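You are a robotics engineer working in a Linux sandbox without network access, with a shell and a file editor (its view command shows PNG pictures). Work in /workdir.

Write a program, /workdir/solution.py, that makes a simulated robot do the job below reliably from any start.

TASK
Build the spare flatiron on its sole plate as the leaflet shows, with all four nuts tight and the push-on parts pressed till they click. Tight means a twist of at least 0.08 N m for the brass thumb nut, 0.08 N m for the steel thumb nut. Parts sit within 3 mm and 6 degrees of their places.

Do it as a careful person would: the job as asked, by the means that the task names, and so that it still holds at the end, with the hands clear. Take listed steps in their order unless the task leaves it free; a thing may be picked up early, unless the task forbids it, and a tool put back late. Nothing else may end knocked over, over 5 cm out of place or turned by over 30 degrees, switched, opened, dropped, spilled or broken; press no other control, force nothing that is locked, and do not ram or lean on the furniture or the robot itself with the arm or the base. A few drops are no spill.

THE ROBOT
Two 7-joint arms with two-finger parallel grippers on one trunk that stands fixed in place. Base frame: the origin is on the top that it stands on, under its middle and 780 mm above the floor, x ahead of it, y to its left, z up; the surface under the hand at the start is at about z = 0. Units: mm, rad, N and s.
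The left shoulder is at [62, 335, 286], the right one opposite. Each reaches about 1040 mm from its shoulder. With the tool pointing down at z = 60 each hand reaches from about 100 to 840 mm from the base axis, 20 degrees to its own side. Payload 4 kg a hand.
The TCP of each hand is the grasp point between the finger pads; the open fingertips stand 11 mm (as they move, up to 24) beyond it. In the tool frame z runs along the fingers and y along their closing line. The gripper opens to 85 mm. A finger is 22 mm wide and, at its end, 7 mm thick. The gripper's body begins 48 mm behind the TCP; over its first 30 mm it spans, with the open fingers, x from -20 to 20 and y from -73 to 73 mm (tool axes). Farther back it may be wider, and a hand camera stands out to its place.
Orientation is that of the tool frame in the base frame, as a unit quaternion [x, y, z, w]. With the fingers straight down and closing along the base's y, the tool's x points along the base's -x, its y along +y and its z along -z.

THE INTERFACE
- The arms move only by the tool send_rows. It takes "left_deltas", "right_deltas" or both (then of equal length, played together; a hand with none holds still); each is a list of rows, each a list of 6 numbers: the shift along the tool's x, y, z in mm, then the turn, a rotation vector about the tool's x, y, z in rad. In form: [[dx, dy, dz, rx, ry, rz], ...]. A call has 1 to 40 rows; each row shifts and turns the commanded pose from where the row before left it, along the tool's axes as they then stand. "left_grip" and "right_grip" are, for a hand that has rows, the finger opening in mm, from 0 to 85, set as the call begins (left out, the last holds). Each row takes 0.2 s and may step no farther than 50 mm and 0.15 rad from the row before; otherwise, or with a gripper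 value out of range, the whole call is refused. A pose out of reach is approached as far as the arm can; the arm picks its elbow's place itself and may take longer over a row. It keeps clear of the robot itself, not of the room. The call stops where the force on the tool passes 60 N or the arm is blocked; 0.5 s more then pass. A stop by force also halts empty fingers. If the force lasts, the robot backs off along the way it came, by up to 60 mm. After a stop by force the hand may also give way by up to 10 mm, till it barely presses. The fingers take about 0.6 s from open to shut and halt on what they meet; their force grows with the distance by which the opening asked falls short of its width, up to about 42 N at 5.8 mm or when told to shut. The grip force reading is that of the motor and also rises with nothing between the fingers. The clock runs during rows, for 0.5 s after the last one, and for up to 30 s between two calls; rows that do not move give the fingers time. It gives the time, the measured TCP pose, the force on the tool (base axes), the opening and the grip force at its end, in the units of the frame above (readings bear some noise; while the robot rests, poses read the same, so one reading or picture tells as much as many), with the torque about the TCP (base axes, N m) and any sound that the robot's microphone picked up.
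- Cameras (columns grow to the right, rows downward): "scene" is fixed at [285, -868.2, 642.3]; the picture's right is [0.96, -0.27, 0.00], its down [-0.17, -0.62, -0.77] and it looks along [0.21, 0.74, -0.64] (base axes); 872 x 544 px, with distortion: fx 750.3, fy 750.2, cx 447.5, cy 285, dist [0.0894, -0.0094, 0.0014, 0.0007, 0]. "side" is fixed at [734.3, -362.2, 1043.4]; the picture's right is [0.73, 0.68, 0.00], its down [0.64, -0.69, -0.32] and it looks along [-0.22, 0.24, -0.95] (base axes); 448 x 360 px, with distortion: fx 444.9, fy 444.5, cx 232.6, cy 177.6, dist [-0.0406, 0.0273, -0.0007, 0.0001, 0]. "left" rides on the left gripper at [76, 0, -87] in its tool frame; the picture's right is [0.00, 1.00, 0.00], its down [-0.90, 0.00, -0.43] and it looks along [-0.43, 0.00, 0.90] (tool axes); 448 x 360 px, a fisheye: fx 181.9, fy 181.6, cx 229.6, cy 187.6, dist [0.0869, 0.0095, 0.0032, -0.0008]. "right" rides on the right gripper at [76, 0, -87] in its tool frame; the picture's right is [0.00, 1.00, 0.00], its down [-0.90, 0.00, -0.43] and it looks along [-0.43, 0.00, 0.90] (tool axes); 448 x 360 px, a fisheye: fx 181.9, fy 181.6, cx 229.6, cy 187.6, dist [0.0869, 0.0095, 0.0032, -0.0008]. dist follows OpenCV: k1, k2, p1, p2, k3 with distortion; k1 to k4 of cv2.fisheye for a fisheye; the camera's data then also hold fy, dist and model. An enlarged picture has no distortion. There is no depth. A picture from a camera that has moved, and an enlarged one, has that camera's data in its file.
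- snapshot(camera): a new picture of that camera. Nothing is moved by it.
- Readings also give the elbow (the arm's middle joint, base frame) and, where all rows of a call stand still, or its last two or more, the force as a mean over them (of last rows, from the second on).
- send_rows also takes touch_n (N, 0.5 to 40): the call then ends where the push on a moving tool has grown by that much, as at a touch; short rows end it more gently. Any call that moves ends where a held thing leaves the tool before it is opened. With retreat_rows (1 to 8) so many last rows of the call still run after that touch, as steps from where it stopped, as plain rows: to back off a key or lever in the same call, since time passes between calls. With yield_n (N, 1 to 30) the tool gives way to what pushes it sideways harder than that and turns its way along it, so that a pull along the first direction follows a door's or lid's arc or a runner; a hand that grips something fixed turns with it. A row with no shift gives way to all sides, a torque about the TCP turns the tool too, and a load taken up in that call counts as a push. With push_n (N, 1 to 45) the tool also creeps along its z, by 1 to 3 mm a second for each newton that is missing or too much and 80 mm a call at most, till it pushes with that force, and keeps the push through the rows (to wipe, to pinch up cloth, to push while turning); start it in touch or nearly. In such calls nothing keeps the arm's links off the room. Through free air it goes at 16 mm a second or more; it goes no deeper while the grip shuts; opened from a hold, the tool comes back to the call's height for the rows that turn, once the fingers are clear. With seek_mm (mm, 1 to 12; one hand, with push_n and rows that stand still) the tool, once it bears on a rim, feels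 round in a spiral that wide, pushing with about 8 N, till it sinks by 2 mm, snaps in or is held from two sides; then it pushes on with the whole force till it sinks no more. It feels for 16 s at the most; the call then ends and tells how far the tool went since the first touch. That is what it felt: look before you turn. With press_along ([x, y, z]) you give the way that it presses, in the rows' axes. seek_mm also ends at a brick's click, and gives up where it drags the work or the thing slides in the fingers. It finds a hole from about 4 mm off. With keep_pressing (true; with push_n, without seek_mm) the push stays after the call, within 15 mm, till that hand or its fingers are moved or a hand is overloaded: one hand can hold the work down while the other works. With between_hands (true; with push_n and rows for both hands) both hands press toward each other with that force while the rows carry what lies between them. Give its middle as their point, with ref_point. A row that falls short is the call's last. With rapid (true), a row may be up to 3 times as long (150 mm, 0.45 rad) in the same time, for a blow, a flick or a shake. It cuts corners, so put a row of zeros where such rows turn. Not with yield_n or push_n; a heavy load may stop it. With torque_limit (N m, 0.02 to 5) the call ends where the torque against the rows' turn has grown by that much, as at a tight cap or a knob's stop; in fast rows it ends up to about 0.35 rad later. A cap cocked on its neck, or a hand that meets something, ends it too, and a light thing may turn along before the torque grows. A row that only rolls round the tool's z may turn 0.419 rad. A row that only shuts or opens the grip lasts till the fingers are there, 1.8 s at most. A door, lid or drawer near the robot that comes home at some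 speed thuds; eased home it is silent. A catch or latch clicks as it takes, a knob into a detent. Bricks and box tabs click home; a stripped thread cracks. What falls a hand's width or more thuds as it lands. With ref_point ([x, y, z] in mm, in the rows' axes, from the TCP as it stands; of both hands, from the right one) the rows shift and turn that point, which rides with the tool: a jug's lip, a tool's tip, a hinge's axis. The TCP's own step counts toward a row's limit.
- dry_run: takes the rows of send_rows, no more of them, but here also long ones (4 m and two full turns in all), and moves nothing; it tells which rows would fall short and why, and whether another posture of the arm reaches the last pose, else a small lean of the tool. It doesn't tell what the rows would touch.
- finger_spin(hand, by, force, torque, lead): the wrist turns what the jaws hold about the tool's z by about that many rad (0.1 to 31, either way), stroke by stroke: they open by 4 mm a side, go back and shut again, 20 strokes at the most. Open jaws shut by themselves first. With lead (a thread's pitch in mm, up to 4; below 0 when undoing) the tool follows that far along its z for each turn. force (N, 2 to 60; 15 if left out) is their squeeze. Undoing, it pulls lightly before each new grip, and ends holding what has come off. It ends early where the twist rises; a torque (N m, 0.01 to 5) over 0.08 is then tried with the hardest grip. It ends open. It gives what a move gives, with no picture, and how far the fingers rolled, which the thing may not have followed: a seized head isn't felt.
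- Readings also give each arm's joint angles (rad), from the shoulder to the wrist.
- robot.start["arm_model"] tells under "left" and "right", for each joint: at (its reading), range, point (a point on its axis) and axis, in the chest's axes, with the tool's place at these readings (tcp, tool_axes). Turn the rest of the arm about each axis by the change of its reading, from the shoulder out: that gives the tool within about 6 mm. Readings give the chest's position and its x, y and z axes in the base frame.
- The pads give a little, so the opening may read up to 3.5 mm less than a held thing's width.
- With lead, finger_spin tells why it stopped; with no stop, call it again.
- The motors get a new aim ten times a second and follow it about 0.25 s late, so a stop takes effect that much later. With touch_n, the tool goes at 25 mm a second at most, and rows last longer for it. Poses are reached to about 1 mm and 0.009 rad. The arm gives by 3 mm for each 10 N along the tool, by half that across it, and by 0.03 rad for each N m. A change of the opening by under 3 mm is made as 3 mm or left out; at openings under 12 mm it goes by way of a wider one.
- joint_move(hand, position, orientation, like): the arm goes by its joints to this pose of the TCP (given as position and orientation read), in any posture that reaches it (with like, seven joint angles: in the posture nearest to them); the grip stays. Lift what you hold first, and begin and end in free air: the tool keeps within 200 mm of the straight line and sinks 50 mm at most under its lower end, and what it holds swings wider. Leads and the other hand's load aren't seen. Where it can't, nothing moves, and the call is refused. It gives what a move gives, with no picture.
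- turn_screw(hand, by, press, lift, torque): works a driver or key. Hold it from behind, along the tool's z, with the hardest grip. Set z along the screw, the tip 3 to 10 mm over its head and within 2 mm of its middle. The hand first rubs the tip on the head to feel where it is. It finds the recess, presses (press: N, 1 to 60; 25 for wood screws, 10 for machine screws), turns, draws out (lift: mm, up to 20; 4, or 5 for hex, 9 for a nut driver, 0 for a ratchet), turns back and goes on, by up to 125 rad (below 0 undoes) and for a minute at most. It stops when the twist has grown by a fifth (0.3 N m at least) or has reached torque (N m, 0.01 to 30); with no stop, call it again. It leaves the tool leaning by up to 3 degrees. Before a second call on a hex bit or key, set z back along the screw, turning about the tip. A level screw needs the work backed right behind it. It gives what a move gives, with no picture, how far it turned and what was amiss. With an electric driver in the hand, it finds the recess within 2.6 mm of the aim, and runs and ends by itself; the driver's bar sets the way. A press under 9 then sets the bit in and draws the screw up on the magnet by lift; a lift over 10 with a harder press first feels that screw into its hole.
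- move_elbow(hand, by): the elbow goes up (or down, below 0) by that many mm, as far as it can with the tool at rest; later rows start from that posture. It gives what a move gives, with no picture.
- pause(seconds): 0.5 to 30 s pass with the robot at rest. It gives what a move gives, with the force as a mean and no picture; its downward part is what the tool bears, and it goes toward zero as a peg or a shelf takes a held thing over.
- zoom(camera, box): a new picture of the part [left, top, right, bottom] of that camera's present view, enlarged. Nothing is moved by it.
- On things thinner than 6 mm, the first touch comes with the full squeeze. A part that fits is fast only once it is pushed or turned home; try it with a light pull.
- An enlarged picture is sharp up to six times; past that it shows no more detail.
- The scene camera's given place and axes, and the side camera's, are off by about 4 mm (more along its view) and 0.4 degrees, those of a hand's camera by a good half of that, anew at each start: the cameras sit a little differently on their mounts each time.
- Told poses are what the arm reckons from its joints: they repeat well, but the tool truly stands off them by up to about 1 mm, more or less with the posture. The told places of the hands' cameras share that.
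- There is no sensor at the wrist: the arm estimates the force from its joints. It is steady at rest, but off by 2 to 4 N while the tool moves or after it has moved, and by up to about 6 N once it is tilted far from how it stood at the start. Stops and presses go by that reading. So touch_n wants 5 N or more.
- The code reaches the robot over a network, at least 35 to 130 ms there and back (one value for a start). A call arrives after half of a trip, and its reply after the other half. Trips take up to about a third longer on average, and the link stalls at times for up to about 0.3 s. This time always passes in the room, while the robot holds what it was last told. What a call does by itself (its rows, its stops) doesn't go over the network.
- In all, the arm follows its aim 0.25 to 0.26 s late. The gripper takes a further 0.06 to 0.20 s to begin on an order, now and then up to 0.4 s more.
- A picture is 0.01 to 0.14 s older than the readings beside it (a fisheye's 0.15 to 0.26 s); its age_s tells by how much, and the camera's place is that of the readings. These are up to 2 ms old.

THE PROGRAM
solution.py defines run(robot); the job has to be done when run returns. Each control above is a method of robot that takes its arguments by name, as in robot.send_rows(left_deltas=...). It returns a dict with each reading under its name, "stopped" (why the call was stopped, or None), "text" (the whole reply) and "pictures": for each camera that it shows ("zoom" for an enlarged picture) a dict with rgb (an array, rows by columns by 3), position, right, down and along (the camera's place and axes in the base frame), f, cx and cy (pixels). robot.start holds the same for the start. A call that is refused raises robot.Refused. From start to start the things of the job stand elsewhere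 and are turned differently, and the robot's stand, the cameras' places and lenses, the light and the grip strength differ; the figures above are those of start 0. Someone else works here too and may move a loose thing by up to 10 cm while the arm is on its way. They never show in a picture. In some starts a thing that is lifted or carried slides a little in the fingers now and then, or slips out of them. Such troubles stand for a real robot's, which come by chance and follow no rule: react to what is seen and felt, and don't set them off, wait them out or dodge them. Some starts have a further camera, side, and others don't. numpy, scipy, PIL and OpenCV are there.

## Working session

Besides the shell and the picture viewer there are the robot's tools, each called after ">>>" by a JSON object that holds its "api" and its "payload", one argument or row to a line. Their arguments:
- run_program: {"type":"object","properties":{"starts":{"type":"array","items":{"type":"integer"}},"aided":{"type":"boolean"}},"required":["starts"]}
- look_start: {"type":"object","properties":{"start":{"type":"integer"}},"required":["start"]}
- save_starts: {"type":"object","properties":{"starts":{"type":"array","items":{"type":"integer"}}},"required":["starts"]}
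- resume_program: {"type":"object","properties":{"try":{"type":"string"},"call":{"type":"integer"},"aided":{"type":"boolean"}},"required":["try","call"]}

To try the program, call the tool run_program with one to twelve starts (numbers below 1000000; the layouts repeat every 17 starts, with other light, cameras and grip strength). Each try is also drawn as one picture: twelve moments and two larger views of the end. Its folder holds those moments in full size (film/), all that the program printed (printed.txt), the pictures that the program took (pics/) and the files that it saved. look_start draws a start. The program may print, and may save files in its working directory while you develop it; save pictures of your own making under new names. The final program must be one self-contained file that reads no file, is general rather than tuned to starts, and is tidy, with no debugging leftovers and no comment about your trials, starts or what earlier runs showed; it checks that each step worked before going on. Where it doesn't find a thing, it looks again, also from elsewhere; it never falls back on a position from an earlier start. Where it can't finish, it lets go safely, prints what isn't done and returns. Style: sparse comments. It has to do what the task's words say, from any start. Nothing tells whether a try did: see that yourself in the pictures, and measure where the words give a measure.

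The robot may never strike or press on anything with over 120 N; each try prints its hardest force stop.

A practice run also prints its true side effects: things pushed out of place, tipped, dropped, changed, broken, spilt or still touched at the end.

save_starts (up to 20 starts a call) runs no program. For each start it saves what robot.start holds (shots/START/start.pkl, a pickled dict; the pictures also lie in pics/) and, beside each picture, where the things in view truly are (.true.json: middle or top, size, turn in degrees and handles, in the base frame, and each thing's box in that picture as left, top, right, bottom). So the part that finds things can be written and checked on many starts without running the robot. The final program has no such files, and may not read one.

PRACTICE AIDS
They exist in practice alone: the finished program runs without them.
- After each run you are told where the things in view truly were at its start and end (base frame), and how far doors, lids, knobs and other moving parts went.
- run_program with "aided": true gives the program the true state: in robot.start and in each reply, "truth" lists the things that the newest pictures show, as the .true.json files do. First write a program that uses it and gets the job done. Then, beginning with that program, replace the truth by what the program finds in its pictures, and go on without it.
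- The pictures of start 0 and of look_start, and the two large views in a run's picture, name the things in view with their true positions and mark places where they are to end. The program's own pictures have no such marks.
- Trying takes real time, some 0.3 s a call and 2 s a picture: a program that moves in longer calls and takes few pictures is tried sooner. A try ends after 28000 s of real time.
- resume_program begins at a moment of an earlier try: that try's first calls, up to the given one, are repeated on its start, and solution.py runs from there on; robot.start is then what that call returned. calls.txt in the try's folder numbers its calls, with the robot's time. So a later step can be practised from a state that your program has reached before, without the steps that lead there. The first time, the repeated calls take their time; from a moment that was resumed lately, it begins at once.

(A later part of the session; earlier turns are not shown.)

```bash
cd /workdir && cat src/e_plan.py
```

```text
PITCHES = rad(np.array([0, 12, -12, 23, -23, 33, -33, 39, -39, 45, -45, 51, -51, 56, -56]))
HEADINGS = rad(np.arange(0, 360, 15))
SLACK, GAP = 10, 1.0


def lifted(T, height):
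    return moved(T, (0, 0, height))


def backed(T, distance):
    return T @ shift(0, 0, -distance)


def between(A, B, long_way, step):
    """Poses from A to B with the hand's lean and heading changing evenly."""
    leans = [swing(-Z, T[:3, 2]) for T in (A, B)]
    a, b = (heading(S.T @ T[:3, 0]) for S, T in zip(leans, (A, B)))
    d = wrap(b - a)
    d -= long_way * np.copysign(2 * np.pi, d)
    u, v = map(rotvec, leans)
    n = int(max(np.linalg.norm((B - A)[:3, 3]) / step, (abs(d) + np.linalg.norm(v - u)) / 0.135)) + 1
    return np.array([pose(turn(u + t * (v - u)) @ downward(a + t * d), (A + t * (B - A))[:3, 3])
                     for t in np.linspace(0, 1, n + 1)])


def arch(heights):
    """The lowest concave line over these heights."""
    out, k = np.array(heights, float), np.arange(len(heights))
    for i in k:
        for j in k[i + 2:]:
            out[i:j] = np.maximum(out[i:j], np.interp(k[i:j], [i, j], [heights[i], heights[j]]))
    return out


def leaning(kind, R, way):
    """Which way is up, in the part's axes, as a hand that points this way lets it go to end turned to R.

    A small part that is stood up may still lean toward a slanted hand, since it drops upright by itself.
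    """
    most = 0 if kind.large or R[2, 2] < 0.9 else np.arctan2(kind.size[:2].min(), kind.size[2]) / 2
    return turn(unit(np.cross(way, R[2])), np.clip(angle(-way, R[2]) - 0.5, 0, most)) @ R[2]


class Grasp:
    def __init__(self, body, hold, T, merit):
        self.body, self.hold, self.merit = body, hold, merit
        self.inner = inv(body.pose) @ T
        self.opening = min(hold.width + SLACK, 85)
        self.arm = self.goal = None

    @property
    def spin(self):
        """The turn about a round part's axis that makes like grasps on it the same."""
        if self.body.kind.turns:
            return np.eye(4)
        way = self.inner[:3, 2]
        return pose(turn(Z, -heading(way if np.hypot(*way[:2]) > 0.02 else self.inner[:3, 1])))

    @property
    def pose(self):
        return self.body.pose @ self.inner

    @property
    def tips(self):
        """The corners of the fingertips, in the part's frame."""
        width = self.hold.width
        return carry(self.inner, [(x, y * width / 2, tip(width)) for x in (PAD_HALF, -PAD_HALF) for y in (1, -1)])


class World:
    """The board, all that is known to stand on or round it, and the ways between."""

    def __init__(self, arms, T):
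        self.arms, self.board, self.bodies, self.shunned = arms, Body(BOARD, T), [], []
        hx, hy = BOARD_HALF + [5, 10]
        behind = Shape(500).loft([ring(oblong(260, 150, 1, 1) + [0, hy + 175], -9),
                                  ring(oblong(260, 90, 1, 1) + [0, hy + 235], 310)])
        behind.prism(oblong(150, hy + 200, 1, 1) + [hx + 220, 200], -9, 110)
        behind.prism(oblong(200, 150, 1, 1) + [hx - 50, hy + 220], -9, 110)
        self.behind = Body(Kind('surroundings', behind, []), T)
        post = Kind('arm base', Shape(500).lathe([(58, 0), (58, 340)], n=12), [])
        self.posts = [Body(post, shift(*arm.shoulder[:2], 0)) for arm in arms]

    @property
    def floors(self):
        """The heights of the table, the board and the rests on it."""
        return self.board.pose[2, 3] + np.array([-BOARD_THICKNESS, 0, SOLE_THICKNESS])

    def floor(self, points, margin=1.2):
        local = carry(inv(self.board.pose), points)
        top = self.board.pose[2, 3]
        return np.where((np.abs(local[..., :2]) < BOARD_HALF + margin).all(-1), top, top - BOARD_THICKNESS)

    def clearance(self, poses, balls, skip=(), cap=8.0, bodies=None):
        """For each pose, how far the balls that ride with it stay from everything."""
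        points = carry_all(poses, balls[:, :3]) if balls.ndim == 2 else balls[..., :3]
        radii = np.broadcast_to(balls[..., 3], points.shape[:2])
        gaps = np.full(radii.shape, float(cap))
        for body in [self.board, self.behind, *self.posts, *self.bodies] if bodies is None else bodies:
            if body in skip:
                continue
            if body is self.board:
                gaps = np.minimum(gaps, points[..., 2] - radii - body.pose[2, 3] + BOARD_THICKNESS)
            corners = carry(body.pose, body.shape.corners)
            near = points[..., 2] - radii < corners[:, 2].max() + cap
            for k in (0, 1):
                near &= (points[..., k] + radii > corners[:, k].min() - cap) & (points[..., k] - radii < corners[:, k].max() + cap)
            if near.any():
                gaps[near] = np.minimum(gaps[near], body.shape.distance(carry(inv(body.pose), points[near])) - radii[near])
        return gaps.min(1)

    def postures(self, arm, poses):
        """The best joint angles for each pose, and their merit (below 0: none will do)."""
        q, room, elbow, wrist = arm.solve(poses)
        merit = np.minimum(room, 0.55) + 0.45 - 0.22 * np.abs(np.tile(SWIVELS, 2)) - 0.12 * (q[..., 5] < 0)
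        merit -= np.maximum(0, 0.3 - np.abs(q[..., 5]))
        good = room > 0.09
        links = [wrist[good] + t * (elbow - wrist)[good] for t in (0.2, 0.45, 0.7, 1)] + [(elbow[good] + arm.shoulder) / 2]
        balls = np.concatenate([np.stack(links, 1), np.full((good.sum(), 5, 1), 65.0)], -1)
        good[good] = (self.clearance(None, balls, bodies=[self.behind]) > 0) & (balls[..., 2].min(1) > 170)
        merit = np.where(good, np.maximum(merit, 0.01), -1)
        i, k = np.arange(len(poses)), merit.argmax(1)
        return q[i, k], merit[i, k], elbow[i, k]

    def shunning(self, arm, poses, reach):
        """For each pose, the penalty for being like ones that were tried before."""
        penalty = np.zeros(len(poses))
        for other, T, weight in self.shunned:
            alike = (np.linalg.norm((poses - T)[:, :3, 3], axis=1) < reach) & (np.sum(poses[:, :3, :3] * T[:3, :3], (1, 2)) > 2.75)
            penalty += weight * alike * (other is arm)
        return penalty

    def perch(self, arm, T):
        """T, shifted level toward or from the shoulder as far as it takes to be well within reach."""
        inward = unit((arm.shoulder - T[:3, 3]) * [1, 1, 0])
        poses = np.array([moved(T, d * inward) for d in (0, 40, -40, 80, -80, 120, -120, 170, -170, 220)])
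        return poses[np.minimum(self.postures(arm, poses)[1], 0.6).argmax()]

    def route(self, arm, goal, balls, skip, step):
        """Paths from the hand to the goal, as low as is safe, the likelier first."""
        options = []
        for long_way in (0, 1):
            path = between(arm.aim, goal, long_way, step)
            room = arm.solve(path, SWIVELS[3:6])[1]
            room = room[:, :3] if arm.reading('joint angles')[5] > 0 else room[:, 3:]
            q7 = arm.solve(path, [0.0])[0][:, 0, 6]
            jumps = np.abs(np.diff(q7)).max() > 2
            options.append((jumps + (room.max(1).min() < 0.05) + 0.5 * long_way, path))
        for _, path in sorted(options, key=lambda o: o[0]):
            raises = np.r_[0:100:10, 100:260:25]
            grid = np.array([lifted(T, h) for T in path for h in raises])
            low = (carry_all(grid, balls[:, :3])[..., 2] - balls[:, 3]).min(1) < self.floors[1] + 26
            tight = (low | (self.clearance(grid, balls, skip, 15) < 14)).reshape(len(path), -1)
            need = np.where(tight, np.r_[raises[1:], raises[-1]], 0).max(1)
            need = np.maximum(need, np.maximum(np.r_[need[1:], 0], np.r_[0, need[:-1]]))
            over = [lifted(T, h) for T, h in zip(path, arch(need))]
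            yield over[:1] * (2 if need[0] else 0) + over[1:] + ([over[-1], goal] if need[-1] else [])

    def grasps(self, body, wanted, shallow):
        """Ways to pinch the body. For the way the hand points, wanted(hold, way) gives the way that will be up
        when it is let go (both in the part's axes), or None; shallow weighs against fingertips below the part then."""
        R, found = body.pose[:3, :3], []
        for hold in body.kind.holds:
            if hold.line is None:
                level = unit(np.cross(Z, R[:, 2])) if body.tilt > 0.05 else unit(np.cross(R[:, 2], X))
                lines = [turn(R[:, 2], a) @ level for a in HEADINGS]
            else:
                lines = [R @ hold.line, -R @ hold.line]
            for line in lines:
                if abs(line[2]) > 0.55:
                    continue
                down = unit(line * line[2] - Z)
                ways = [turn(line, a) @ down for a in PITCHES]
                if abs(line @ R[:, 2]) < 0.01 and body.tilt < 0.7:
                    ways = [-R[:, 2]] + [w for w in ways if angle(w, -R[:, 2]) > 0.05]
                for way in ways:
                    up = wanted(hold, way @ R)
                    if up is not None:
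                        found += self.pad_places(body, hold, np.c_[np.cross(line, way), line, way], up, shallow)
        return found

    def pad_places(self, body, hold, R, up, shallow):
        """For a hand turned to R, the best depth at each offset along the pads' width."""
        middle = carry(body.pose, hold.middle)
        x, _, z = ((carry(body.pose, hold.patch) - middle) @ R).T
        s, e = np.meshgrid(np.arange(-12, 12.1, 2), np.arange(-2, 14.1, 0.5), indexing='ij')
        inside = (np.abs(x - s[..., None]) < PAD_HALF - 0.4) & (z < e[..., None] - 0.2)
        n = np.maximum(inside.sum(-1), 1)
        mx, mz = inside @ x / n, inside @ z / n
        cover = np.sqrt(12 * np.maximum(inside @ (x * x + z * z) / n - mx * mx - mz * mz, 0))
        bite = np.minimum(e - mz, PAD_HALF - np.abs(mx - s))
        ends = [(a, side * (hold.width / 2 + b), 0) for a in (-PAD_HALF, 0, PAD_HALF) for side in (1, -1)
                for b in (0, SLACK / 2, SLACK / 2 + PAD_THICK)]
        ends = middle + (np.stack([s, 0 * s, e], -1)[..., None, :] + ends) @ R.T
        sink = (body.shape.corners @ up).min() - (carry(inv(body.pose), ends) @ up).min(-1)
        good = (ends[..., 2] - self.floor(ends) > GAP).all(-1) & (cover > 3.5) & (bite > 1.1)
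        merit = np.minimum(cover, 16) / 4 + np.minimum(bite, 5) / 1.5 - np.abs(s) / 15 - e / 50
        merit = np.where(good, merit - shallow * np.maximum(sink + GAP, 0), -99)
        return [Grasp(body, hold, pose(R, middle + R @ [s[i, j], 0, e[i, j] - tip(hold.width)]), merit[i, j])
                for i, j in enumerate(merit.argmax(1)) if merit[i, j] > 0]

    def rate(self, arm, poses, grasp, skip=(), lift=0.0):
        """The merit of standing at each pose with the fingers parted (-99: not possible)."""
        merit = self.postures(arm, poses)[1]
        good = merit > 0
        above = np.array([lifted(T, lift) if lift else backed(T, 45) for T in poses[good]]).reshape(-1, 4, 4)
        merit[good] = np.minimum(merit[good], self.postures(arm, above)[1])
        good = merit > 0
        balls = gripper_balls(grasp.opening, grasp.hold.width)
        free = np.zeros(len(poses))
        ground = self.clearance(poses[good], balls, bodies=[self.board])
        body = self.clearance(poses[good], balls[balls[:, 3] > 5], bodies=[self.board]) - 2
        free[good] = np.min([self.clearance(poses[good], balls, [self.board, *skip], 5), body, np.where(ground > 0.5, 5, 0)], 0)
        return np.where(good & (free > 0.6), 4 * merit + 2 * np.sqrt(np.maximum(free, 0)), -99)

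    def best_goal(self, arm, grasp, goals, lift):
        """The merit of the best pose among goals(grasp), and that pose."""
        places, bonus = goals(grasp)
        merits = self.rate(arm, places @ grasp.inner, grasp, [grasp.body], lift) + bonus
        return merits.max(), places[merits.argmax()]

    def choose(self, grasps, goals, active, lift):
        """The best of the grasps, with an arm and a goal; goals(grasp) gives poses of the part and their bonus."""
        options = []
        for arm in self.arms:
            for hold in dict.fromkeys(g.hold for g in grasps):
                same = [g for g in grasps if g.hold is hold]
                poses = np.array([g.pose for g in same])
                for g, T, merit in zip(same, poses, self.rate(arm, poses, same[0]) - self.shunning(arm, poses, 25)):
                    if merit > -50:
                        ease = (arm is active) * (1.2 - 0.35 * apart(arm.aim, T)[1]) - 1.2 * angle(T[:3, 2], -Z)
                        ease += 2.5 * (arm is self.arms[0])
                        options.append((g.merit + merit + ease, arm, g))
        best, seen = (-50, None), {}
        for merit, arm, g in sorted(options, key=lambda o: -o[0]):
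            if merit + 8.5 < best[0] or len(seen) > 200:
                break
            key = arm.side, ((g.spin @ g.inner).round(2) + 0.0).tobytes()
            if key not in seen:
                worth, goal = self.best_goal(arm, g, goals, lift)
                seen[key] = worth, goal @ inv(g.spin)
            if merit + seen[key][0] > best[0]:
                best = merit + seen[key][0], (g, arm, seen[key][1] @ g.spin)
        if best[1] is None:
            return None
        g, g.arm, g.goal = best[1]
        return g
```

```bash
cd /workdir && cat src/g_scout.py
```

```text
class Mover:
    """Takes the hands about, one at a time; held is the grasp in the active one."""

    def __init__(self, rig, world):
        self.rig, self.world, self.active, self.held = rig, world, None, None

    def park(self, arm):
        side = np.sign(arm.shoulder[1])
        T = pose(downward(side * 0.4), arm.shoulder + [300, side * 130, 45])
        if apart(arm.aim, T)[0] > 20:
            self.travel(arm, T)

    def take_over(self, arm):
        if arm is not self.active:
            for other in self.rig.arms:
                if other is not arm:
                    self.park(other)
            self.active = arm

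    def travel(self, arm, goal, grip=None, still=0):
        """Takes the hand to the goal, over whatever lies between."""
        width = max(arm.width, grip or 0)
        balls, skip = gripper_balls(5 * round(width / 5), 5 * round(min(arm.width, grip or 85) / 5)), []
        if self.held:
            body = self.held.body
            load = np.c_[carry(inv(self.held.inner), body.kind.balls[:, :3]), np.ones(len(body.kind.balls))]
            balls, skip = np.vstack([balls, load]), [body]
        if grip is not None and abs(grip - arm.width) > 3:
            raised = np.array([lifted(arm.aim, h) for h in range(0, 150, 10)])
            k = np.argmax(self.world.clearance(raised, balls) > 4)
            if k:
                self.go(arm, raised[k], step=20)
        self.mind_elbow(arm)
        posture = self.world.postures(arm, goal[None])[0][0]
        change = np.abs(posture - arm.reading('joint angles'))
        if abs(posture[1]) < 0.3:
            change[:3] *= 0.4
        ways = [self.glide, self.leap] if self.held or change.max() < 1.0 else [self.leap, self.glide]
        if not any(way(arm, goal, balls, skip, grip=grip, step=24 if self.held else 45, still=still) for way in ways):
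            self.world.shunned.append((arm, goal, 3))
            raise NoWay('the arm found no way')

    def glide(self, arm, goal, balls, skip, **options):
        for path in self.world.route(arm, goal, balls, skip, options['step']):
            if arm.can_follow(path):
                self.go(arm, *path, **options)
                return True
        return False

    def leap(self, arm, goal, balls, skip, still, **options):
        """Goes up, across by the joints, and down again."""
        height = 60 + max(carry(b.pose, b.shape.corners)[:, 2].max() for b in self.world.bodies if b not in skip)
        start, end = (self.world.perch(arm, lifted(T, max(0, height - (carry(T, balls[:, :3])[:, 2] - balls[:, 3]).min())))
                      for T in (arm.aim, goal))
        return (self.glide(arm, start, balls, skip, **options)
                and arm.swing_to(end, self.world.postures(arm, goal[None])[0][0])
                and self.glide(arm, goal, balls, skip, still=still, **options))

    def mind_elbow(self, arm):
        arm.raise_elbow(self.world.postures(arm, arm.aim[None])[2][0, 2])

    def holding(self):
        return self.held is not None and self.active.width > max(self.held.hold.width - 9, self.held.hold.width / 2)

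    def go(self, arm, *poses, **options):
        reply = arm.move(*poses, **options)
        if self.held and not self.holding():
            raise Trouble('the part left the fingers')
        if reply['stopped'] or apart(arm.pose, poses[-1])[0] > 6:
            raise Trouble(reply['stopped'] or 'the hand fell short')

    def vantage(self, arm, hover, offsets, balls, skip=()):
        """Of the poses at these offsets (hand's axes) from the hover, those that the hand can take."""
        poses = np.array([lifted(T, max(0, hover[2, 3] - T[2, 3])) for T in (hover @ shift(*o) for o in offsets)])
        halfway = np.array([moved(T, (hover - T)[:3, 3] / 2) for T in poses])
        free = np.minimum(*(self.world.clearance(p, balls, skip) for p in (poses, halfway)))
        return poses[(self.world.postures(arm, poses)[1] > 0) & (free > 3)]


class Scout(Mover):
    """Keeps track of the board, the iron (the fixed bodies) and the loose parts."""

    def __init__(self, rig):
        super().__init__(rig, World(rig.arms, sight_board(rig)))
        self.sole = Body(SOLE, self.world.board.pose @ SOLE_PLACE)
        self.fixed, self.leads, self.gains = [self.sole, Body(JIG, self.world.board.pose)], [], np.ones(3)
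        self.world.bodies, self.surveys, self.misses = list(self.fixed), 0, []

    def prepare(self):
        """Calibrates each hand's camera, over the board if the fingers do not stand out where the hand is."""
        for arm in self.rig.arms:
            if not arm.calibrate():
                self.take_over(arm)
                self.travel(arm, pose(downward(0), carry(self.world.board.pose, (0, -30, 220))))
                if not arm.calibrate():
                    raise Hopeless(f'the {arm.side} camera does not show the fingers')

    @property
    def loose(self):
        return [body for body in self.world.bodies if body not in self.fixed]

    def screens(self, *but):
        return [(BOARD.shape, self.world.board.pose, -1)] + [(b.shape, b.pose, 0.3) for b in self.world.bodies if b not in but]

    def look(self, arm, point, radius):
        view = arm.look(point, radius)
        if view:
            view.gains = self.gains
        return [view] if view else []

    def plan_stereo(self, point, distance, axis):
        """An arm and two poses that show the point from well apart, and from along the axis; rather ones not yet tried."""
        leans = [turn(turn(Z, a) @ X, tilt) for tilt in (0.15, 0.35, 0.55) for a in HEADINGS[::2]]
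        poses = np.array([pose(L @ downward(a), point) for L in leans for a in HEADINGS[::2]]) @ shift(-20, 0, -distance)
        rays = unit((poses @ MOUNT)[:, :3, 3] - point)
        sight = np.concatenate([point + rays[:, None] * np.arange(30, 150, 10)[:, None], np.full((len(rays), 12, 1), 12)], -1)
        worth = self.world.clearance(None, sight, cap=0) / 5 - 3 * np.arccos(rays[:, 2]) ** 2
        worth += 6 * np.minimum(np.abs(rays @ axis), 0.62) - 99 * (self.world.clearance(poses, gripper_balls(85, 0), cap=20) < 15)
        pairs = 6 * np.minimum(np.arccos(np.clip(rays @ rays.T, -1, 1)), 0.8)
        pairs -= 0.5 * np.arccos(np.clip(poses[:, :3, 0] @ poses[:, :3, 0].T, -1, 1))
        options = []
        for arm in self.rig.arms:
            merit = self.world.postures(arm, poses)[1]
            merit = np.where(merit > 0, merit, -99) + worth - self.world.shunning(arm, poses, 0.4 * distance)
            way = np.array([0.3 * twist + length / 500 for length, twist in (apart(arm.aim, T) for T in poses)])
            total = pairs + merit + (merit - way)[:, None] + 0.6 * (arm is self.active) + 0.6 * (arm is self.rig.arms[0])
            options.append((total.max(), arm, poses[list(np.unravel_index(total.argmax(), total.shape))]))
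        return max(options, key=lambda o: o[0])

    def stereo(self, point, radius, distance, axis=(0, 0, 0)):
        """Two enlarged pictures of the place, or none."""
        for _ in range(4):
            merit, arm, poses = self.plan_stereo(point, distance, axis)
            if merit < -50:
                distance += 40
                continue
            self.take_over(arm)
            try:
                views = []
                for T in poses:
                    self.travel(arm, T, grip=85, still=3)
                    views += self.look(arm, point, radius)
                    self.world.shunned.append((arm, T, 0.7))
                return views
            except NoWay:
                continue
        return []

    def survey(self):
        """Looks over the board and round it; each time with other, and more, views."""
        world, views, more = self.world, [], min(self.surveys, 2)
        self.surveys += 1
        low, high = -BOARD_HALF - [70 + 50 * more, 65], BOARD_HALF + [70 + 50 * more, 20]
        for i, x in enumerate(np.linspace(low[0] + 110, high[0] - 110, 4 + more)):
            for y in np.linspace(high[1] - 110 + 25 * more, low[1] + 115 - 25 * more, 2 + (more > 0))[::(-1) ** i]:
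                views += self.stereo(carry(world.board.pose, (x, y, 0)), 125, 235)
        T = fit(BOARD.shape, world.board.pose, views, (20, 14, 10, 7, 4, 3, 2, 1, 1), [20, 20, 0.3, 1e-4, 1e-4, 0.03])
        self.displace([world.board, world.behind, *self.fixed], T @ inv(world.board.pose))
        self.gains = balance(views, T)
        for view in views:
            view.gains = self.gains
        say('survey', T[:3, 3], np.degrees(heading(T[:3, 0])), support(BOARD.shape, T, views), support(SOLE.shape, self.sole.pose, views), self.gains * 255)  #dev
        world.bodies, self.leads = list(self.fixed), []
        self.review(views, (low, high), self.lacking(self.fixed))

    @staticmethod
    def displace(bodies, change):
        for body in bodies:
            body.pose = change @ body.pose

    @staticmethod
    def lacking(bodies):
        return list(Counter(step.kind for step in LEAFLET.values()) - Counter(body.kind for body in bodies))

    def square(self, point, half):
        middle = carry(inv(self.world.board.pose), point)[:2]
        return middle - half, middle + half

    def forget(self, bodies):
        self.world.bodies, self.leads = ([b for b in known if b not in bodies] for known in (self.world.bodies, self.leads))

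    def review(self, views, region, kinds, hints=(), focus=(), bar=LIKELY):
        """Adds the parts of these kinds that the views show."""
        found, leads = search(views, self.world, kinds, region, hints, focus, bar)
        self.world.bodies += found
        self.leads += [] if focus else leads
        for body in found:
            body.sure = body.kind.large
        report('close' if focus else 'review', found, leads, views, self.screens(*found), hints)  #dev
        return found

    def look_round(self, point, kind, hints=()):
        """Renews what is known to lie within a hand's length of the point, seeking this kind of part and all lost ones."""
        views = self.stereo(point, 140, 230)
        if len(views) < 2:
            return
        hints = list(hints)
        for body in self.loose + self.leads:
            if np.linalg.norm(body.middle - point) < 125 and len(showing(views, body.middle, 5)) == 2:
                screens = self.screens(body)
                if body.kind is kind or body in self.loose and GONE > judged(
                        body.kind, refined(body, views, screens, self.world.floors, 3), views, screens).score:
                    hints.append(body)
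        self.forget(hints)
        self.review(views, self.square(point, 135), list(dict.fromkeys([kind] + self.lacking(self.world.bodies))), hints)
        for body in hints:
            body.sure = False
            self.leads += [body] * all(overlap(body, other) < 0.1 for other in self.loose + self.leads if other.kind is body.kind)

    def examine(self, body, bar):
        """Makes sure from close by what lies where the body was seen, and which way round; tells whether it is such a part."""
        point, lying = body.middle, body.kind.socket and abs(body.pose[2, 2]) < 0.7
        views = self.stereo(point, 50, 97, body.pose[:3, 2] * bool(lying))
        rivals = [b for b in self.loose + self.leads if not b.sure and np.linalg.norm(b.middle - point) < 12]
        self.forget(rivals)
        if len(views) < 2:
            return False
        kinds = self.lacking(b for b in self.world.bodies if b.sure or b in self.fixed)
        found = self.review(views, self.square(point, 45), kinds, rivals, [point], bar)
        for part in [part for part in found if np.linalg.norm(part.middle - point) < 20]:
            wrong = upside_down(part, views) if part.kind.socket else part.kind is SPACER and part.tilt > np.pi / 2
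            part.sure = wrong is not None
            if wrong:
                part.pose = flipped(part.kind, part.pose)
        return any(part.kind is body.kind for part in found)

    def missed(self, body):
        return sum(np.linalg.norm(body.middle - point) < 12 for point in self.misses)

    def find(self, kind, near):
        """A loose part of this kind, as seen from close by; rather the one that is near the given point."""
        for k, renew in enumerate([None, self.survey, partial(self.look_round, self.sole.middle, kind), self.survey, self.survey]):
            if renew:
                renew()
            for _ in range(8):
                options = [b for b in self.loose + self.leads if b.kind is kind and (b.sure or self.missed(b) < k + 2)]
                if not options:
                    break
                body = max(options, key=lambda b: (b.sure, b in self.loose, b.score - 0.1 * self.missed(b)
                                                   + 0.1 * (np.linalg.norm(b.middle - near) < 90)))
                if body.sure:
                    return body
                known = body in self.loose
                if kind.large or not self.examine(body, LIKELY - 0.02 * k):
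                    self.forget([body])
                    self.misses.append(body.middle)
                    if known or kind.large:
                        self.look_round(body.middle, kind, [body])
        raise Hopeless(f'no {kind.name} is to be seen')


def sight_board(rig):
    """The board's rough pose, from all cameras; the hands draw aside if it does not show."""
    pictures = rig.robot.start['pictures']
    for _ in range(3):
        T = find_board([View(picture, told_camera(picture)) for picture in pictures.values()])
        if T is not None:
            return T
        for arm in rig.arms:
            arm.move(moved(arm.aim, (0, 60 * np.sign(arm.shoulder[1]), 40)), still=3)
        pictures = {name: rig.call('snapshot', camera=name)['pictures'][name] for name in pictures}
    raise Hopeless('the board is not to be seen')
```

```bash
cd /workdir && cat src/h_job.py src/z_run.py
```

```text
class Builder(Scout):
    def __init__(self, rig):
        super().__init__(rig)
        self.built, self.clicks, self.adrift, self.threaded, self.tried = {}, 0, 0, False, []

    def seat_of(self, step):
        return (self.built[step.host] if step.host else self.sole).pose @ step.seat

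    @property
    def clicked(self):
        return self.rig.clicks > self.clicks

    def observe(self, arm, kind, T):
        if kind.large:
            spots = [((x, 0, kind.size[2] * (0.5 if kind is HANDLE else 1)), 46 if kind is HANDLE else 40) for x in (48, -52)]
        else:
            spots = [(kind.middle, kind.radius + 9)]
        return [view for point, radius in spots for view in self.look(arm, carry(T, point), radius)]

    def views_from(self, arm, body, hover, opening):
        """Pictures of the body from beside the hover pose and from it."""
        balls = gripper_balls(5 * round(opening / 5), 25)
        aside = self.vantage(arm, hover, [(-55, 0, -10), (0, 50, -10), (0, -50, -10), (0, 0, -60)], balls)
        self.take_over(arm)
        views = []
        for k, T in enumerate([*aside[:1], hover]):
            if k:
                self.go(arm, T, still=3)
            else:
                self.travel(arm, T, grip=opening, still=3)
            views += self.observe(arm, body.kind, body.pose)
        return views

    # Planning

    def plan_seat(self, step, body):
        kind = body.kind
        straight = kind.turns or kind.fit == 'screw' or body.tilt < 0.7

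        def wanted(hold, way):
            fits = angle(way, -Z) < 0.01 if straight else 0.6 < angle(way, -Z) < 1.6
            return Z if fits and hold is kind.holds[0] else None

        def goals(grasp):
            spins = [0, np.pi][:kind.turns] or HEADINGS
            return np.array([self.seat_of(step) @ pose(turn(Z, a)) @ grasp.spin for a in spins]), 0

        grasps = [g for g in self.world.grasps(body, wanted, 9) if g.tips[:, 2].min() > GAP - 0.05]
        return self.world.choose(grasps, goals, self.active, step.rise + 12)

    def spots(self, body):
        """Free places on the board, well within reach."""
        world = self.world
        hx, hy = BOARD_HALF - 45 - 0.4 * body.kind.radius
        places = carry(world.board.pose, [(x, y, 0) for x in np.arange(-hx, hx, 20) for y in np.arange(-hy, hy, 20)])
        free = np.min([b.shape.distance(carry(inv(b.pose), places + [0, 0, 4])) for b in world.bodies + self.leads if b is not body], 0)
        away = np.linalg.norm(places - self.sole.pose[:3, 3], axis=1)
        chosen = []
        for k in np.argsort(away / 12 - np.minimum(free - body.kind.radius, 45)):
            if len(chosen) < 4 and all(np.linalg.norm(places[k] - c) > 70 for c in chosen):
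                chosen.append(places[k])
        return chosen

    def spare_goals(self, body, R):
        """For a grasp, the free places at which it can put the part down turned to R, and their bonus."""
        kind, world = body.kind, self.world
        places = np.array([resting(kind, turn(Z, a) @ R, p) for p in self.spots(body) for a in HEADINGS[::2]])
        free = world.clearance(places, kind.balls, bodies=[b for b in world.bodies if b is not body], cap=20)
        bonus = np.where(free > 12, -0.2 * (np.arange(len(places)) // 12), -99)
        if abs(R[2, 2]) < 0.5:
            ways = unit(-places[:, :3, 2] - Z)
            lines = unit(np.cross(ways, Z))
            hands = np.array([pose(np.c_[np.cross(y, z), y, z], T[:3, 3]) for y, z, T in zip(lines, ways, places)])
            bonus += 5 * np.max([world.postures(arm, hands @ pose(turn(Z, a)))[1]
                                 for arm in self.rig.arms for a in (0, np.pi)], 0) - 5

        def goals(grasp):
            here = places @ grasp.spin @ pose(swing(leaning(kind, R, grasp.inner[:3, 2]), R[2]))
            lowest = carry(here[0], kind.shape.corners)[:, 2].min()
            drop = max(0, lowest + GAP - carry(here[0], grasp.tips)[:, 2].min())
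            return np.array([lifted(T, world.floors[1] - lowest + drop) for T in here]), bonus - 0.3 * drop - 99 * (drop > 4)

        return goals

    def plan_move(self, body, R):
        """A grasp and a free place to put the part down, turned to R."""
        def wanted(hold, way):
            up = leaning(body.kind, R, way)
            if body.kind.turns == 0:
                fits = abs(angle(way, -Z) - angle(up, Z)) < 1.0 and (hold.line is None or abs(R[2, 2]) < 0.5)
            else:
                fits = abs(hold.line @ R[2]) < 0.1 and angle(way, -up) < 1.0
            return up if fits else None

        grasps = self.world.grasps(body, wanted, 0.5 * (R[2, 2] > 0.9))
        return self.world.choose(grasps, self.spare_goals(body, R), self.active, 30)

    def plan(self, step, body):
        """The next grasp, and whether it takes the part to its seat; if not, nearer to upright or to a handier place."""
        grasp = self.plan_seat(step, body)
        if grasp:
            return grasp, True
        now, poor = at_rest(body.kind, body.pose[:3, :3])[2, 2], None
        for R in sorted(rests(body.kind), key=lambda R: -R[2, 2]):
            grasp = self.plan_move(body, R) if R[2, 2] > now - 0.1 else None
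            if grasp and grasp.merit > 2.3:
                return grasp, False
            poor = poor or grasp
        if poor is None:
            raise Trouble('there is no way to grasp it')
        return poor, False

    # Picking and putting down

    def hover(self, grasp):
        depth = (carry(inv(grasp.inner), grasp.body.shape.corners)[:, 2]).min()
        return backed(grasp.pose, np.clip(tip(grasp.hold.width) - depth + 14, 30, 65))

    def measure(self, grasp, first):
        """Brings the hand over the part and fits its pose anew; at first, the handle's both ways round."""
        body, screens = grasp.body, self.screens(grasp.body)
        views = self.views_from(grasp.arm, body, self.hover(grasp), grasp.opening)
        guesses = [Body(body.kind, body.pose @ pose(turn(Z, a))) for a in [0, np.pi][:1 + (first and body.kind is HANDLE)]]
        fits = [judged(body.kind, refined(guess, views, screens, self.world.floors, 6), views, screens) for guess in guesses]
        found = max(fits, key=lambda b: b.evidence)
        say('measure', body.kind.name, found.middle - body.middle, np.degrees(rotvec(found.pose[:3, :3] @ body.pose[:3, :3].T)), [round(b.score, 2) for b in fits], np.degrees(found.tilt))  #dev
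        show('pick ' + body.kind.name, views, [(body, found.pose)], screens)  #dev
        if found.score < POSSIBLE:
            raise Trouble('the part is not where it was')
        body.pose = found.pose

    def pick(self, grasp):
        arm, body, hold = grasp.arm, grasp.body, grasp.hold
        self.go(arm, self.hover(grasp), backed(grasp.pose, 25), grip=grasp.opening)
        for force in (8, 12):
            arm.move(grasp.pose, step=5, touch_n=force)
            if apart(arm.pose, grasp.pose)[0] < 2:
                arm.grip(0)
                break
        say('grip', arm.width, arm.reading('finger_force'), arm.reading('contact_force'), (inv(grasp.pose) @ arm.pose)[:3, 3])  #dev
        if not -5.5 < arm.width - hold.width < 3.5:
            arm.grip(grasp.opening)
            arm.move(self.hover(grasp), step=15)
            raise Trouble('the fingers did not close on the part')
        held = inv(arm.pose) @ body.pose
        line = held[:3, :3] @ hold.line if hold.line is not None else unit(Y - held[:3, 2] * held[1, 2])
        R = swing(line * np.sign(line[1]), Y) @ held[:3, :3]
        grasp.inner = inv(pose(R, carry(held, hold.middle) * [1, 0, 1] - R @ hold.middle))
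        self.held = grasp

    def check_hold(self):
        """Fits the part's pose in the hand; tells whether it still sits as it was taken."""
        grasp = self.held
        arm, body, was, pivot = grasp.arm, grasp.body, inv(grasp.inner), grasp.hold.middle
        views = self.observe(arm, body.kind, arm.pose @ was)
        for view in views:
            view.camera, view.screens = arm.mount, [(view.screens[0][0], np.eye(4), 0.6)]
        fits = [fit(body.shape, was, views, reaches + (2, 1.5, 1, 0.7, 0.5, 0.5), spread, pivot=pivot)
                for reaches, spread in (((), [0.6, 0.3, 0.4, 0.006, 0.02, 0.006]), ((7, 5, 4, 3), [2, 0.3, 2, 0.006, 0.15, 0.006]))]
        scores = [support(body.shape, T, views) for T in fits]
        slid = scores[1] > scores[0] + 0.12
        T = fits[int(slid)]
        for F, s in zip(fits, scores): say('  held', carry(F, pivot) - carry(was, pivot), np.degrees(rotvec(F[:3, :3] @ was[:3, :3].T)), s, arm.width)  #dev
        show('held ' + body.kind.name, views, [(body, T)])  #dev
        if max(scores) > 0.3:
            grasp.inner = inv(T)
        distance, twist = apart(T @ shift(*pivot), was @ shift(*pivot))
        return max(scores) > 0.3 and distance < 2 and twist < 0.09

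    def let_go(self):
        grasp, self.held = self.held, None
        grasp.body.pose = grasp.arm.pose @ inv(grasp.inner)
        grasp.arm.move(grip=grasp.opening, still=2)
        self.go(grasp.arm, self.hover(grasp), step=15)

    def put_down(self):
        grasp = self.held
        arm, body = grasp.arm, grasp.body
        self.travel(arm, lifted(grasp.goal, 20) @ grasp.inner, still=3)
        self.check_hold()
        target = lifted(grasp.goal, -4) @ grasp.inner
        self.go(arm, lifted(target, 18), step=10)
        for force in (6, 9):
            arm.move(target, step=3, touch_n=force)
            if arm.pose[2, 3] < target[2, 3] + 7:
                break
        say('put down', (arm.pose @ inv(grasp.inner) - grasp.goal)[:3, 3], arm.reading('contact_force'))  #dev
        self.let_go()
        place = np.r_[body.middle[:2], self.world.floor(body.middle)]
        body.pose, body.sure = resting(body.kind, at_rest(body.kind, body.pose[:3, :3]), place), False

    def set_aside(self):
        """Puts the held part down at a free place, upright if that can be done."""
        grasp, options = self.held, [(-20, self.held.body.pose)]
        for R in rests(grasp.body.kind):
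            merit, goal = self.world.best_goal(grasp.arm, grasp, self.spare_goals(grasp.body, R), 30)
            options.append((merit + 5 * R[2, 2], goal))
        grasp.goal = max(options, key=lambda o: o[0])[1]
        self.put_down()

    def recover(self, body):
        """Gets the hand empty and clear, and looks afresh round where the part was last."""
        arm = self.active or self.rig.arms[0]
        arm.move(grip=None if self.held else arm.width + 8, still=5)
        if self.held and not self.holding():
            body.pose, self.held = arm.pose @ inv(self.held.inner), None
            body.pose[2, 3] -= body.middle[2] - self.world.floors[1] - 15
        arm.move(lifted(arm.aim, 15 if self.held else 40), step=10, touch_n=20)
        if self.held:
            self.set_aside()
        if body:
            self.forget([body])
            self.look_round(body.middle, body.kind, [body])

    # Seating

    def sight_pins(self, pins, hover, screens):
        """Two poses near the hover from which the pins show past the fingers and the held part."""
        grasp = self.held
        arm, body, width = grasp.arm, grasp.body, grasp.hold.width
        out = 28 + 0.65 * (body.kind.size[1] if body.kind.large else width)
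        offsets = [(x, y, z) for x in (0, -out) for y in (0, out, -out) for z in (0, -20, -45)]
        places = self.vantage(arm, hover, offsets, gripper_balls(grasp.opening, width), [body])
        if not len(places):
            raise Trouble('there is no room to look at its pins')
        marks = (pins[:, None] + np.vstack([ring(circle(6, 6), z) for z in (5, 0, -3)])).reshape(-1, 3)
        seen = []
        for T in places:
            lens = View(arm.lens, T @ arm.mount, [(finger_screen(round(width)), T, 1.5), (body.shape, T @ inv(grasp.inner), 1.5)])
            seen.append(np.mean(lens.shows(marks, screens) & (unit(marks - lens.eye) @ lens.camera[:3, 2] > 0.55)))
        rays = (places @ arm.mount)[:, :3, 3] - pins.mean(0)
        merit = 4 * np.array(seen) - np.linalg.norm(rays, axis=1) / 150 - np.linalg.norm((places - hover)[:, :3, 3], axis=1) / 150
        pairs = merit + merit[:, None] + 4 * np.minimum(np.arccos(np.clip(unit(rays) @ unit(rays).T, -1, 1)), 0.55)
        pair = list(np.unravel_index(pairs.argmax(), pairs.shape))
        say('sight', [(inv(hover) @ T)[:3, 3].round() for T in places[pair]], np.array(seen)[pair], np.degrees(angle(*rays[pair])), len(places))  #dev
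        return sorted(places[pair], key=lambda T: apart(T, arm.aim)[0])

    def aim_at_pins(self, step, spin):
        """Looks at the pins from two sides and fits the pose of the part that bears them."""
        grasp = self.held
        arm, body = grasp.arm, grasp.body
        host = self.built[step.host] if step.host else self.sole
        hover = lifted(self.seat_of(step) @ spin, step.rise + 12) @ grasp.inner
        pins, screens, views = carry(host.pose, step.pins - [0, 0, 4]), self.screens(host, body), []
        spots = [(pin, 16) for pin in pins]
        if 0 < np.linalg.norm(pins[0] - pins[-1]) < 40:
            spots = [(pins.mean(0), 26)]
        for k, T in enumerate(self.sight_pins(pins, hover, screens)):
            if k:
                self.go(arm, T, step=24, still=3)
            else:
                self.travel(arm, T, still=3)
            for view in [view for spot in spots for view in self.look(arm, *spot)]:
                view.screens.append((body.shape, view.tool @ inv(grasp.inner), 1.0))
                views.append(view)
        pivot, spread = step.pins.mean(0), [1.5, 1.5, 0.7, 1e-4, 1e-4, 0.01 if len(step.pins) > 1 else 1e-4]
        fits = [fit(host.shape, host.pose, views, wide + (2.5, 2, 1.5, 1, 0.7, 0.5, 0.4), spread, screens=screens, pivot=pivot)
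                for wide in ((), (8, 6, 4, 3))]
        score, T = max(((support(host.shape, T, views, screens) - 0.1 * k, T) for k, T in enumerate(fits)), key=lambda f: f[0])
        say('pins', carry(T, pivot) - carry(host.pose, pivot), np.degrees(rotvec(T[:3, :3] @ host.pose[:3, :3].T)), score, len(views))  #dev
        show('pins ' + body.kind.name, views, [(host, T)], screens)  #dev
        if score < 0.3:
            self.adrift += 1
            raise Trouble('its pins are not where they were')
        self.displace(self.fixed, T @ inv(host.pose))

    def seat(self, step):
        """Lowers the held part over its pins and lets go once it is on them."""
        grasp = self.held
        arm, kind = grasp.arm, step.kind
        spin = pose((inv(self.seat_of(step)) @ grasp.goal)[:3, :3])
        for last in (False, True):
            self.aim_at_pins(step, spin)
            home = self.seat_of(step) @ spin
            self.go(arm, lifted(home, step.rise + 8) @ grasp.inner, step=24, still=3)
            if not self.check_hold():
                raise Trouble('the part slid in the fingers')
            self.go(arm, lifted(home, step.rise + 3) @ grasp.inner, step=4)
            deep = 2.0 if kind.fit == 'loose' else step.rise - 2.5
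            for force in (6, 10):
                arm.move(lifted(home, -4) @ grasp.inner, step=4, touch_n=force)
                height = (arm.pose @ inv(grasp.inner) - home)[2, 3]
                say('touch', (arm.pose @ inv(grasp.inner) - home)[:3, 3], arm.reading('contact_force'))  #dev
                if height < deep:
                    break
            if kind.fit == 'push' and height < step.rise + 1 and not self.clicked:
                arm.press((8, 16, 24))
                height = (arm.pose @ inv(grasp.inner) - home)[2, 3]
            if not self.holding():
                raise Trouble('the part left the fingers')
            if self.clicked or height < deep or last and height < step.rise - (0.5 if kind.fit == 'push' else 3):
                return self.let_go()
            self.go(arm, lifted(home, step.rise + 12) @ grasp.inner, step=6)
        raise Trouble('it does not go over its pins')

    def is_on(self, step, body, highest):
        """Whether the part is on its pins, the right way round, and at most so far above its seat."""
        T = inv(self.seat_of(step)) @ body.pose
        yaw = wrap(body.kind.turns * heading(T[:3, 0])) / max(body.kind.turns, 1)
        return np.hypot(*T[:2, 3]) < 4.5 and -3 < T[2, 3] < highest and max(angle(T[:3, 2], Z), abs(yaw)) < 0.1

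    def over(self, body, width, lift):
        """The handiest arm and downward pose with the fingertips so far over the part's top, or as near as is free."""
        top = carry(body.pose, (0, 0, 64 if body.kind is HANDLE else body.kind.size[2])) + (tip(width) + lift) * Z
        raises = np.repeat([0, 15, 30, 45, 60] if lift else [0], len(HEADINGS))
        poses = np.array([pose(downward(a), top + h * Z) for a, h in zip(np.resize(HEADINGS, len(raises)), raises)])
        free = self.world.clearance(poses, gripper_balls(width, width), [] if lift else [body], 8) / 2 - raises / 20
        options = []
        for arm in self.rig.arms:
            merit = 2 * self.world.postures(arm, poses)[1] + free - [0.4 * apart(arm.aim, T)[1] for T in poses]
            options.append((merit.max() + (arm is self.active), arm, poses[merit.argmax()]))
        return max(options, key=lambda o: o[0])[1:]

    def inspect(self, step, body, arm, hover, opening):
        """Fits the pose of a part that should be on its pins; gives its height over its seat."""
        views, screens = self.views_from(arm, body, hover, opening), self.screens(body)
        seat = self.seat_of(step)
        if body.kind.turns != 1:
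            spin = heading((inv(seat) @ body.pose)[:3, 0])
            seat = seat @ pose(turn(Z, np.pi * round(spin / np.pi) if body.kind.turns else spin))
        lean = 1e-3 if body.kind.fit == 'screw' else 0.02
        fits = [fit(body.shape, T, views, (3, 2.5, 2, 1.5, 1, 0.7, 0.5, 0.5), [1.5, 1.5, 3, lean, lean, 0.02], screens=screens)
                for T in (seat, lifted(seat, 2.5), lifted(seat, 5), pose(seat[:3, :3], body.pose[:3, 3]))]
        score, body.pose = max(((support(body.shape, T, views, screens), T) for T in fits), key=lambda f: f[0])
        say('inspect', (body.pose - seat)[:3, 3], np.degrees(rotvec(body.pose[:3, :3] @ seat[:3, :3].T)), score)  #dev
        show('inspect ' + body.kind.name, views, [(body, body.pose)], screens)  #dev
        seen = score > 0.3 and self.is_on(step, body, step.rise)
        if not seen and not self.clicked:
            raise Trouble('it is not on its pins')
        body.pose = pose(seat[:3, :3], (body.pose if seen else seat)[:3, 3])
        return (body.pose - seat)[2, 3]

    def press_home(self, body):
        """Presses on the part's top with the shut fingertips."""
        arm, T = self.over(body, 0, 0)
        self.take_over(arm)
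        self.travel(arm, lifted(T, 45), grip=0, still=3)
        self.go(arm, lifted(T, 8), step=10, still=2)
        arm.move(lifted(T, -8), step=3, touch_n=6)
        say('top', (arm.pose - T)[:3, 3])  #dev
        if not self.clicked:
            arm.press((12, 22, 32, 40, 47, 53))
        self.go(arm, lifted(T, 25), step=10)

    def fasten(self, step, body):
        """Checks that a part that is not a nut sits down, pressing it till it clicks where it has to."""
        for presses in range(3):
            height = self.inspect(step, body, *self.over(body, 50, 20), 50)
            if step.kind.fit == 'loose' or self.clicked or presses == 2:
                break
            self.press_home(body)
        if height > 2.5 and not self.clicked:
            raise Trouble('it stands too high')

    # Tightening

    def plan_strokes(self, body, hub, balls):
        """The arm, the first heading and the length of the longest strokes that meet nothing."""
        yaws = np.arange(63) * 2 * np.pi / 63
        poses = np.array([pose(downward(-a), hub) for a in yaws])
        free = np.min([self.world.clearance(p, balls, [body]) for p in (poses, poses + shift(0, 0, 12) - np.eye(4))], 0) > 2
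        options = []
        for arm in self.rig.arms:
            q, room = (v[:, 0] for v in arm.solve(poses, [0.0])[:2])
            good = np.tile(free & (room > 0.45), 2)
            for k in range(len(yaws)):
                n = min(np.argmin(np.r_[good[k:], False]) - 1, 28)
                merit = n + 12 * (arm is self.rig.arms[0]) - abs(q[(k + n // 2) % len(yaws), 6])
                if n > 5:
                    options.append((merit, arm, -yaws[k], n * yaws[1]))
        if not options:
            raise Trouble('there is no room to turn the nut')
        return max(options, key=lambda o: o[0])[1:]

    def tighten(self, step, body):
        """Runs the nut down to its seat and on till the fingers slip round it, at last under the hardest grip."""
        width, seat = step.kind.holds[0].width, self.seat_of(step)
        opening, level = width + 8, seat[2, 3] + 2 + tip(width)
        arm, yaw, stroke = self.plan_strokes(body, np.r_[body.pose[:2, 3], level], gripper_balls(opening, width))
        say('strokes', arm.side, np.degrees(yaw), stroke)  #dev
        hover = pose(downward(yaw), np.r_[body.pose[:2, 3], level + step.kind.size[2] + 14])
        height = self.inspect(step, body, arm, hover, opening)
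        for _ in range(5):
            start, last = pose(downward(yaw), np.r_[body.pose[:2, 3], level]), self.threaded and height < 1.8
            self.go(arm, start, step=6)
            due = 2 * np.pi * (max(height, 0 if self.threaded else 5) / THREAD + (1.2 if last else 0.4))
            while due > 0:
                turned = arm.roll(start, min(stroke, max(due, 1)), 0.3, width - 3)
                arm.roll(start @ pose(turn(Z, turned)), -turned, 0.3, opening)
                self.mind_elbow(arm)
                due -= max(turned, 0.3)
                nut_truth(self, arm, body, last)  #dev
            if last:
                arm.roll(start, min(stroke, 0.9), 0.06, 0)
                arm.move(grip=opening, still=4)
                nut_truth(self, arm, body, last)  #dev
            self.go(arm, lifted(arm.aim, hover[2, 3] - level), step=15)
            height = self.inspect(step, body, arm, hover, opening)
            self.threaded = self.threaded or height < 3.5
            say('nut', height, last)  #dev
            if last and height < 1.8:
                return
        raise Trouble('it does not come tight')

    # The job

    def advance(self, step, body):
        """Takes the part one move nearer to its seat; tells whether it is on its pins."""
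        if self.is_on(step, body, 2.5 if step.kind.fit == 'loose' else step.rise - 1):
            return True
        for again in (False, True):
            grasp, direct = self.plan(step, body)
            self.tried = [(grasp.arm, grasp.pose, 3)]
            distance, twist = apart(grasp.arm.aim, self.hover(grasp))
            if not again or distance > 25 or twist > 0.4:
                self.measure(grasp, not again)
        say('plan', direct, grasp.arm.side, 'w', grasp.hold.width, 'tool', grasp.pose[:3, 2], 'tips', grasp.tips[:, 2].min(), 'merit', grasp.merit, 'lean', np.degrees(angle(grasp.goal[:3, 2], Z)), 'goal', (grasp.goal @ grasp.inner)[:3, [0, 2]].T.ravel())  #dev
        self.pick(grasp)
        if direct:
            self.seat(step)
        else:
            self.put_down()
        return direct

    def build(self, name):
        step, body, trouble, near = LEAFLET[name], None, None, self.sole.middle
        self.clicks, self.adrift, self.threaded, self.misses, self.world.shunned = self.rig.clicks, 0, False, [], []
        for _ in range(14):
            fast = self.clicked or self.threaded
            try:
                if trouble:
                    self.recover(None if fast else body)
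                    trouble = None
                if self.adrift > 1:
                    self.adrift = 0
                    self.survey()
                if not fast:
                    near, body = body.middle if body else near, None
                    body = self.find(step.kind, near)
                if fast or self.advance(step, body):
                    (self.tighten if step.kind.fit == 'screw' else self.fasten)(step, body)
                    self.built[name] = body
                    self.fixed.append(body)
                    return
            except (Trouble, self.rig.robot.Refused) as error:
                trouble, self.world.shunned, self.tried = str(error), self.world.shunned + self.tried, []
                self.misses += [body.middle] if body else []
                say('TROUBLE', name, trouble[:150])  #dev
        raise Hopeless(trouble or 'it cannot be brought upright')

    def withdraw(self):
        """Puts down whatever is held and takes both hands clear."""
        if self.holding():
            try:
                self.set_aside()
            except Trouble:
                self.active.move(lifted(self.active.aim, -200), step=5, touch_n=8)
                self.active.grip(self.active.width + 15)
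        self.held = None
        for arm in sorted(self.rig.arms, key=lambda arm: arm is not self.active):
            try:
                self.park(arm)
            except Trouble:
                arm.move(lifted(arm.aim, 100), step=10, touch_n=20)


def run(robot):
    rig, builder, reason = Rig(robot), None, None
    try:
        builder = Builder(rig)
        builder.prepare()
        for name in LEAFLET:
            checkpoint(name, builder)  #dev
            builder.build(name)
    except Exception as error:
        reason = error
        say(traceback.format_exc())  #dev
    if builder:
        checkpoint('end', builder)  #dev
        builder.withdraw()
    left = [name for name in LEAFLET if not builder or name not in builder.built]
    print(f'Not done: {", ".join(left)} ({reason}).' if left else 'The iron is built.')
```

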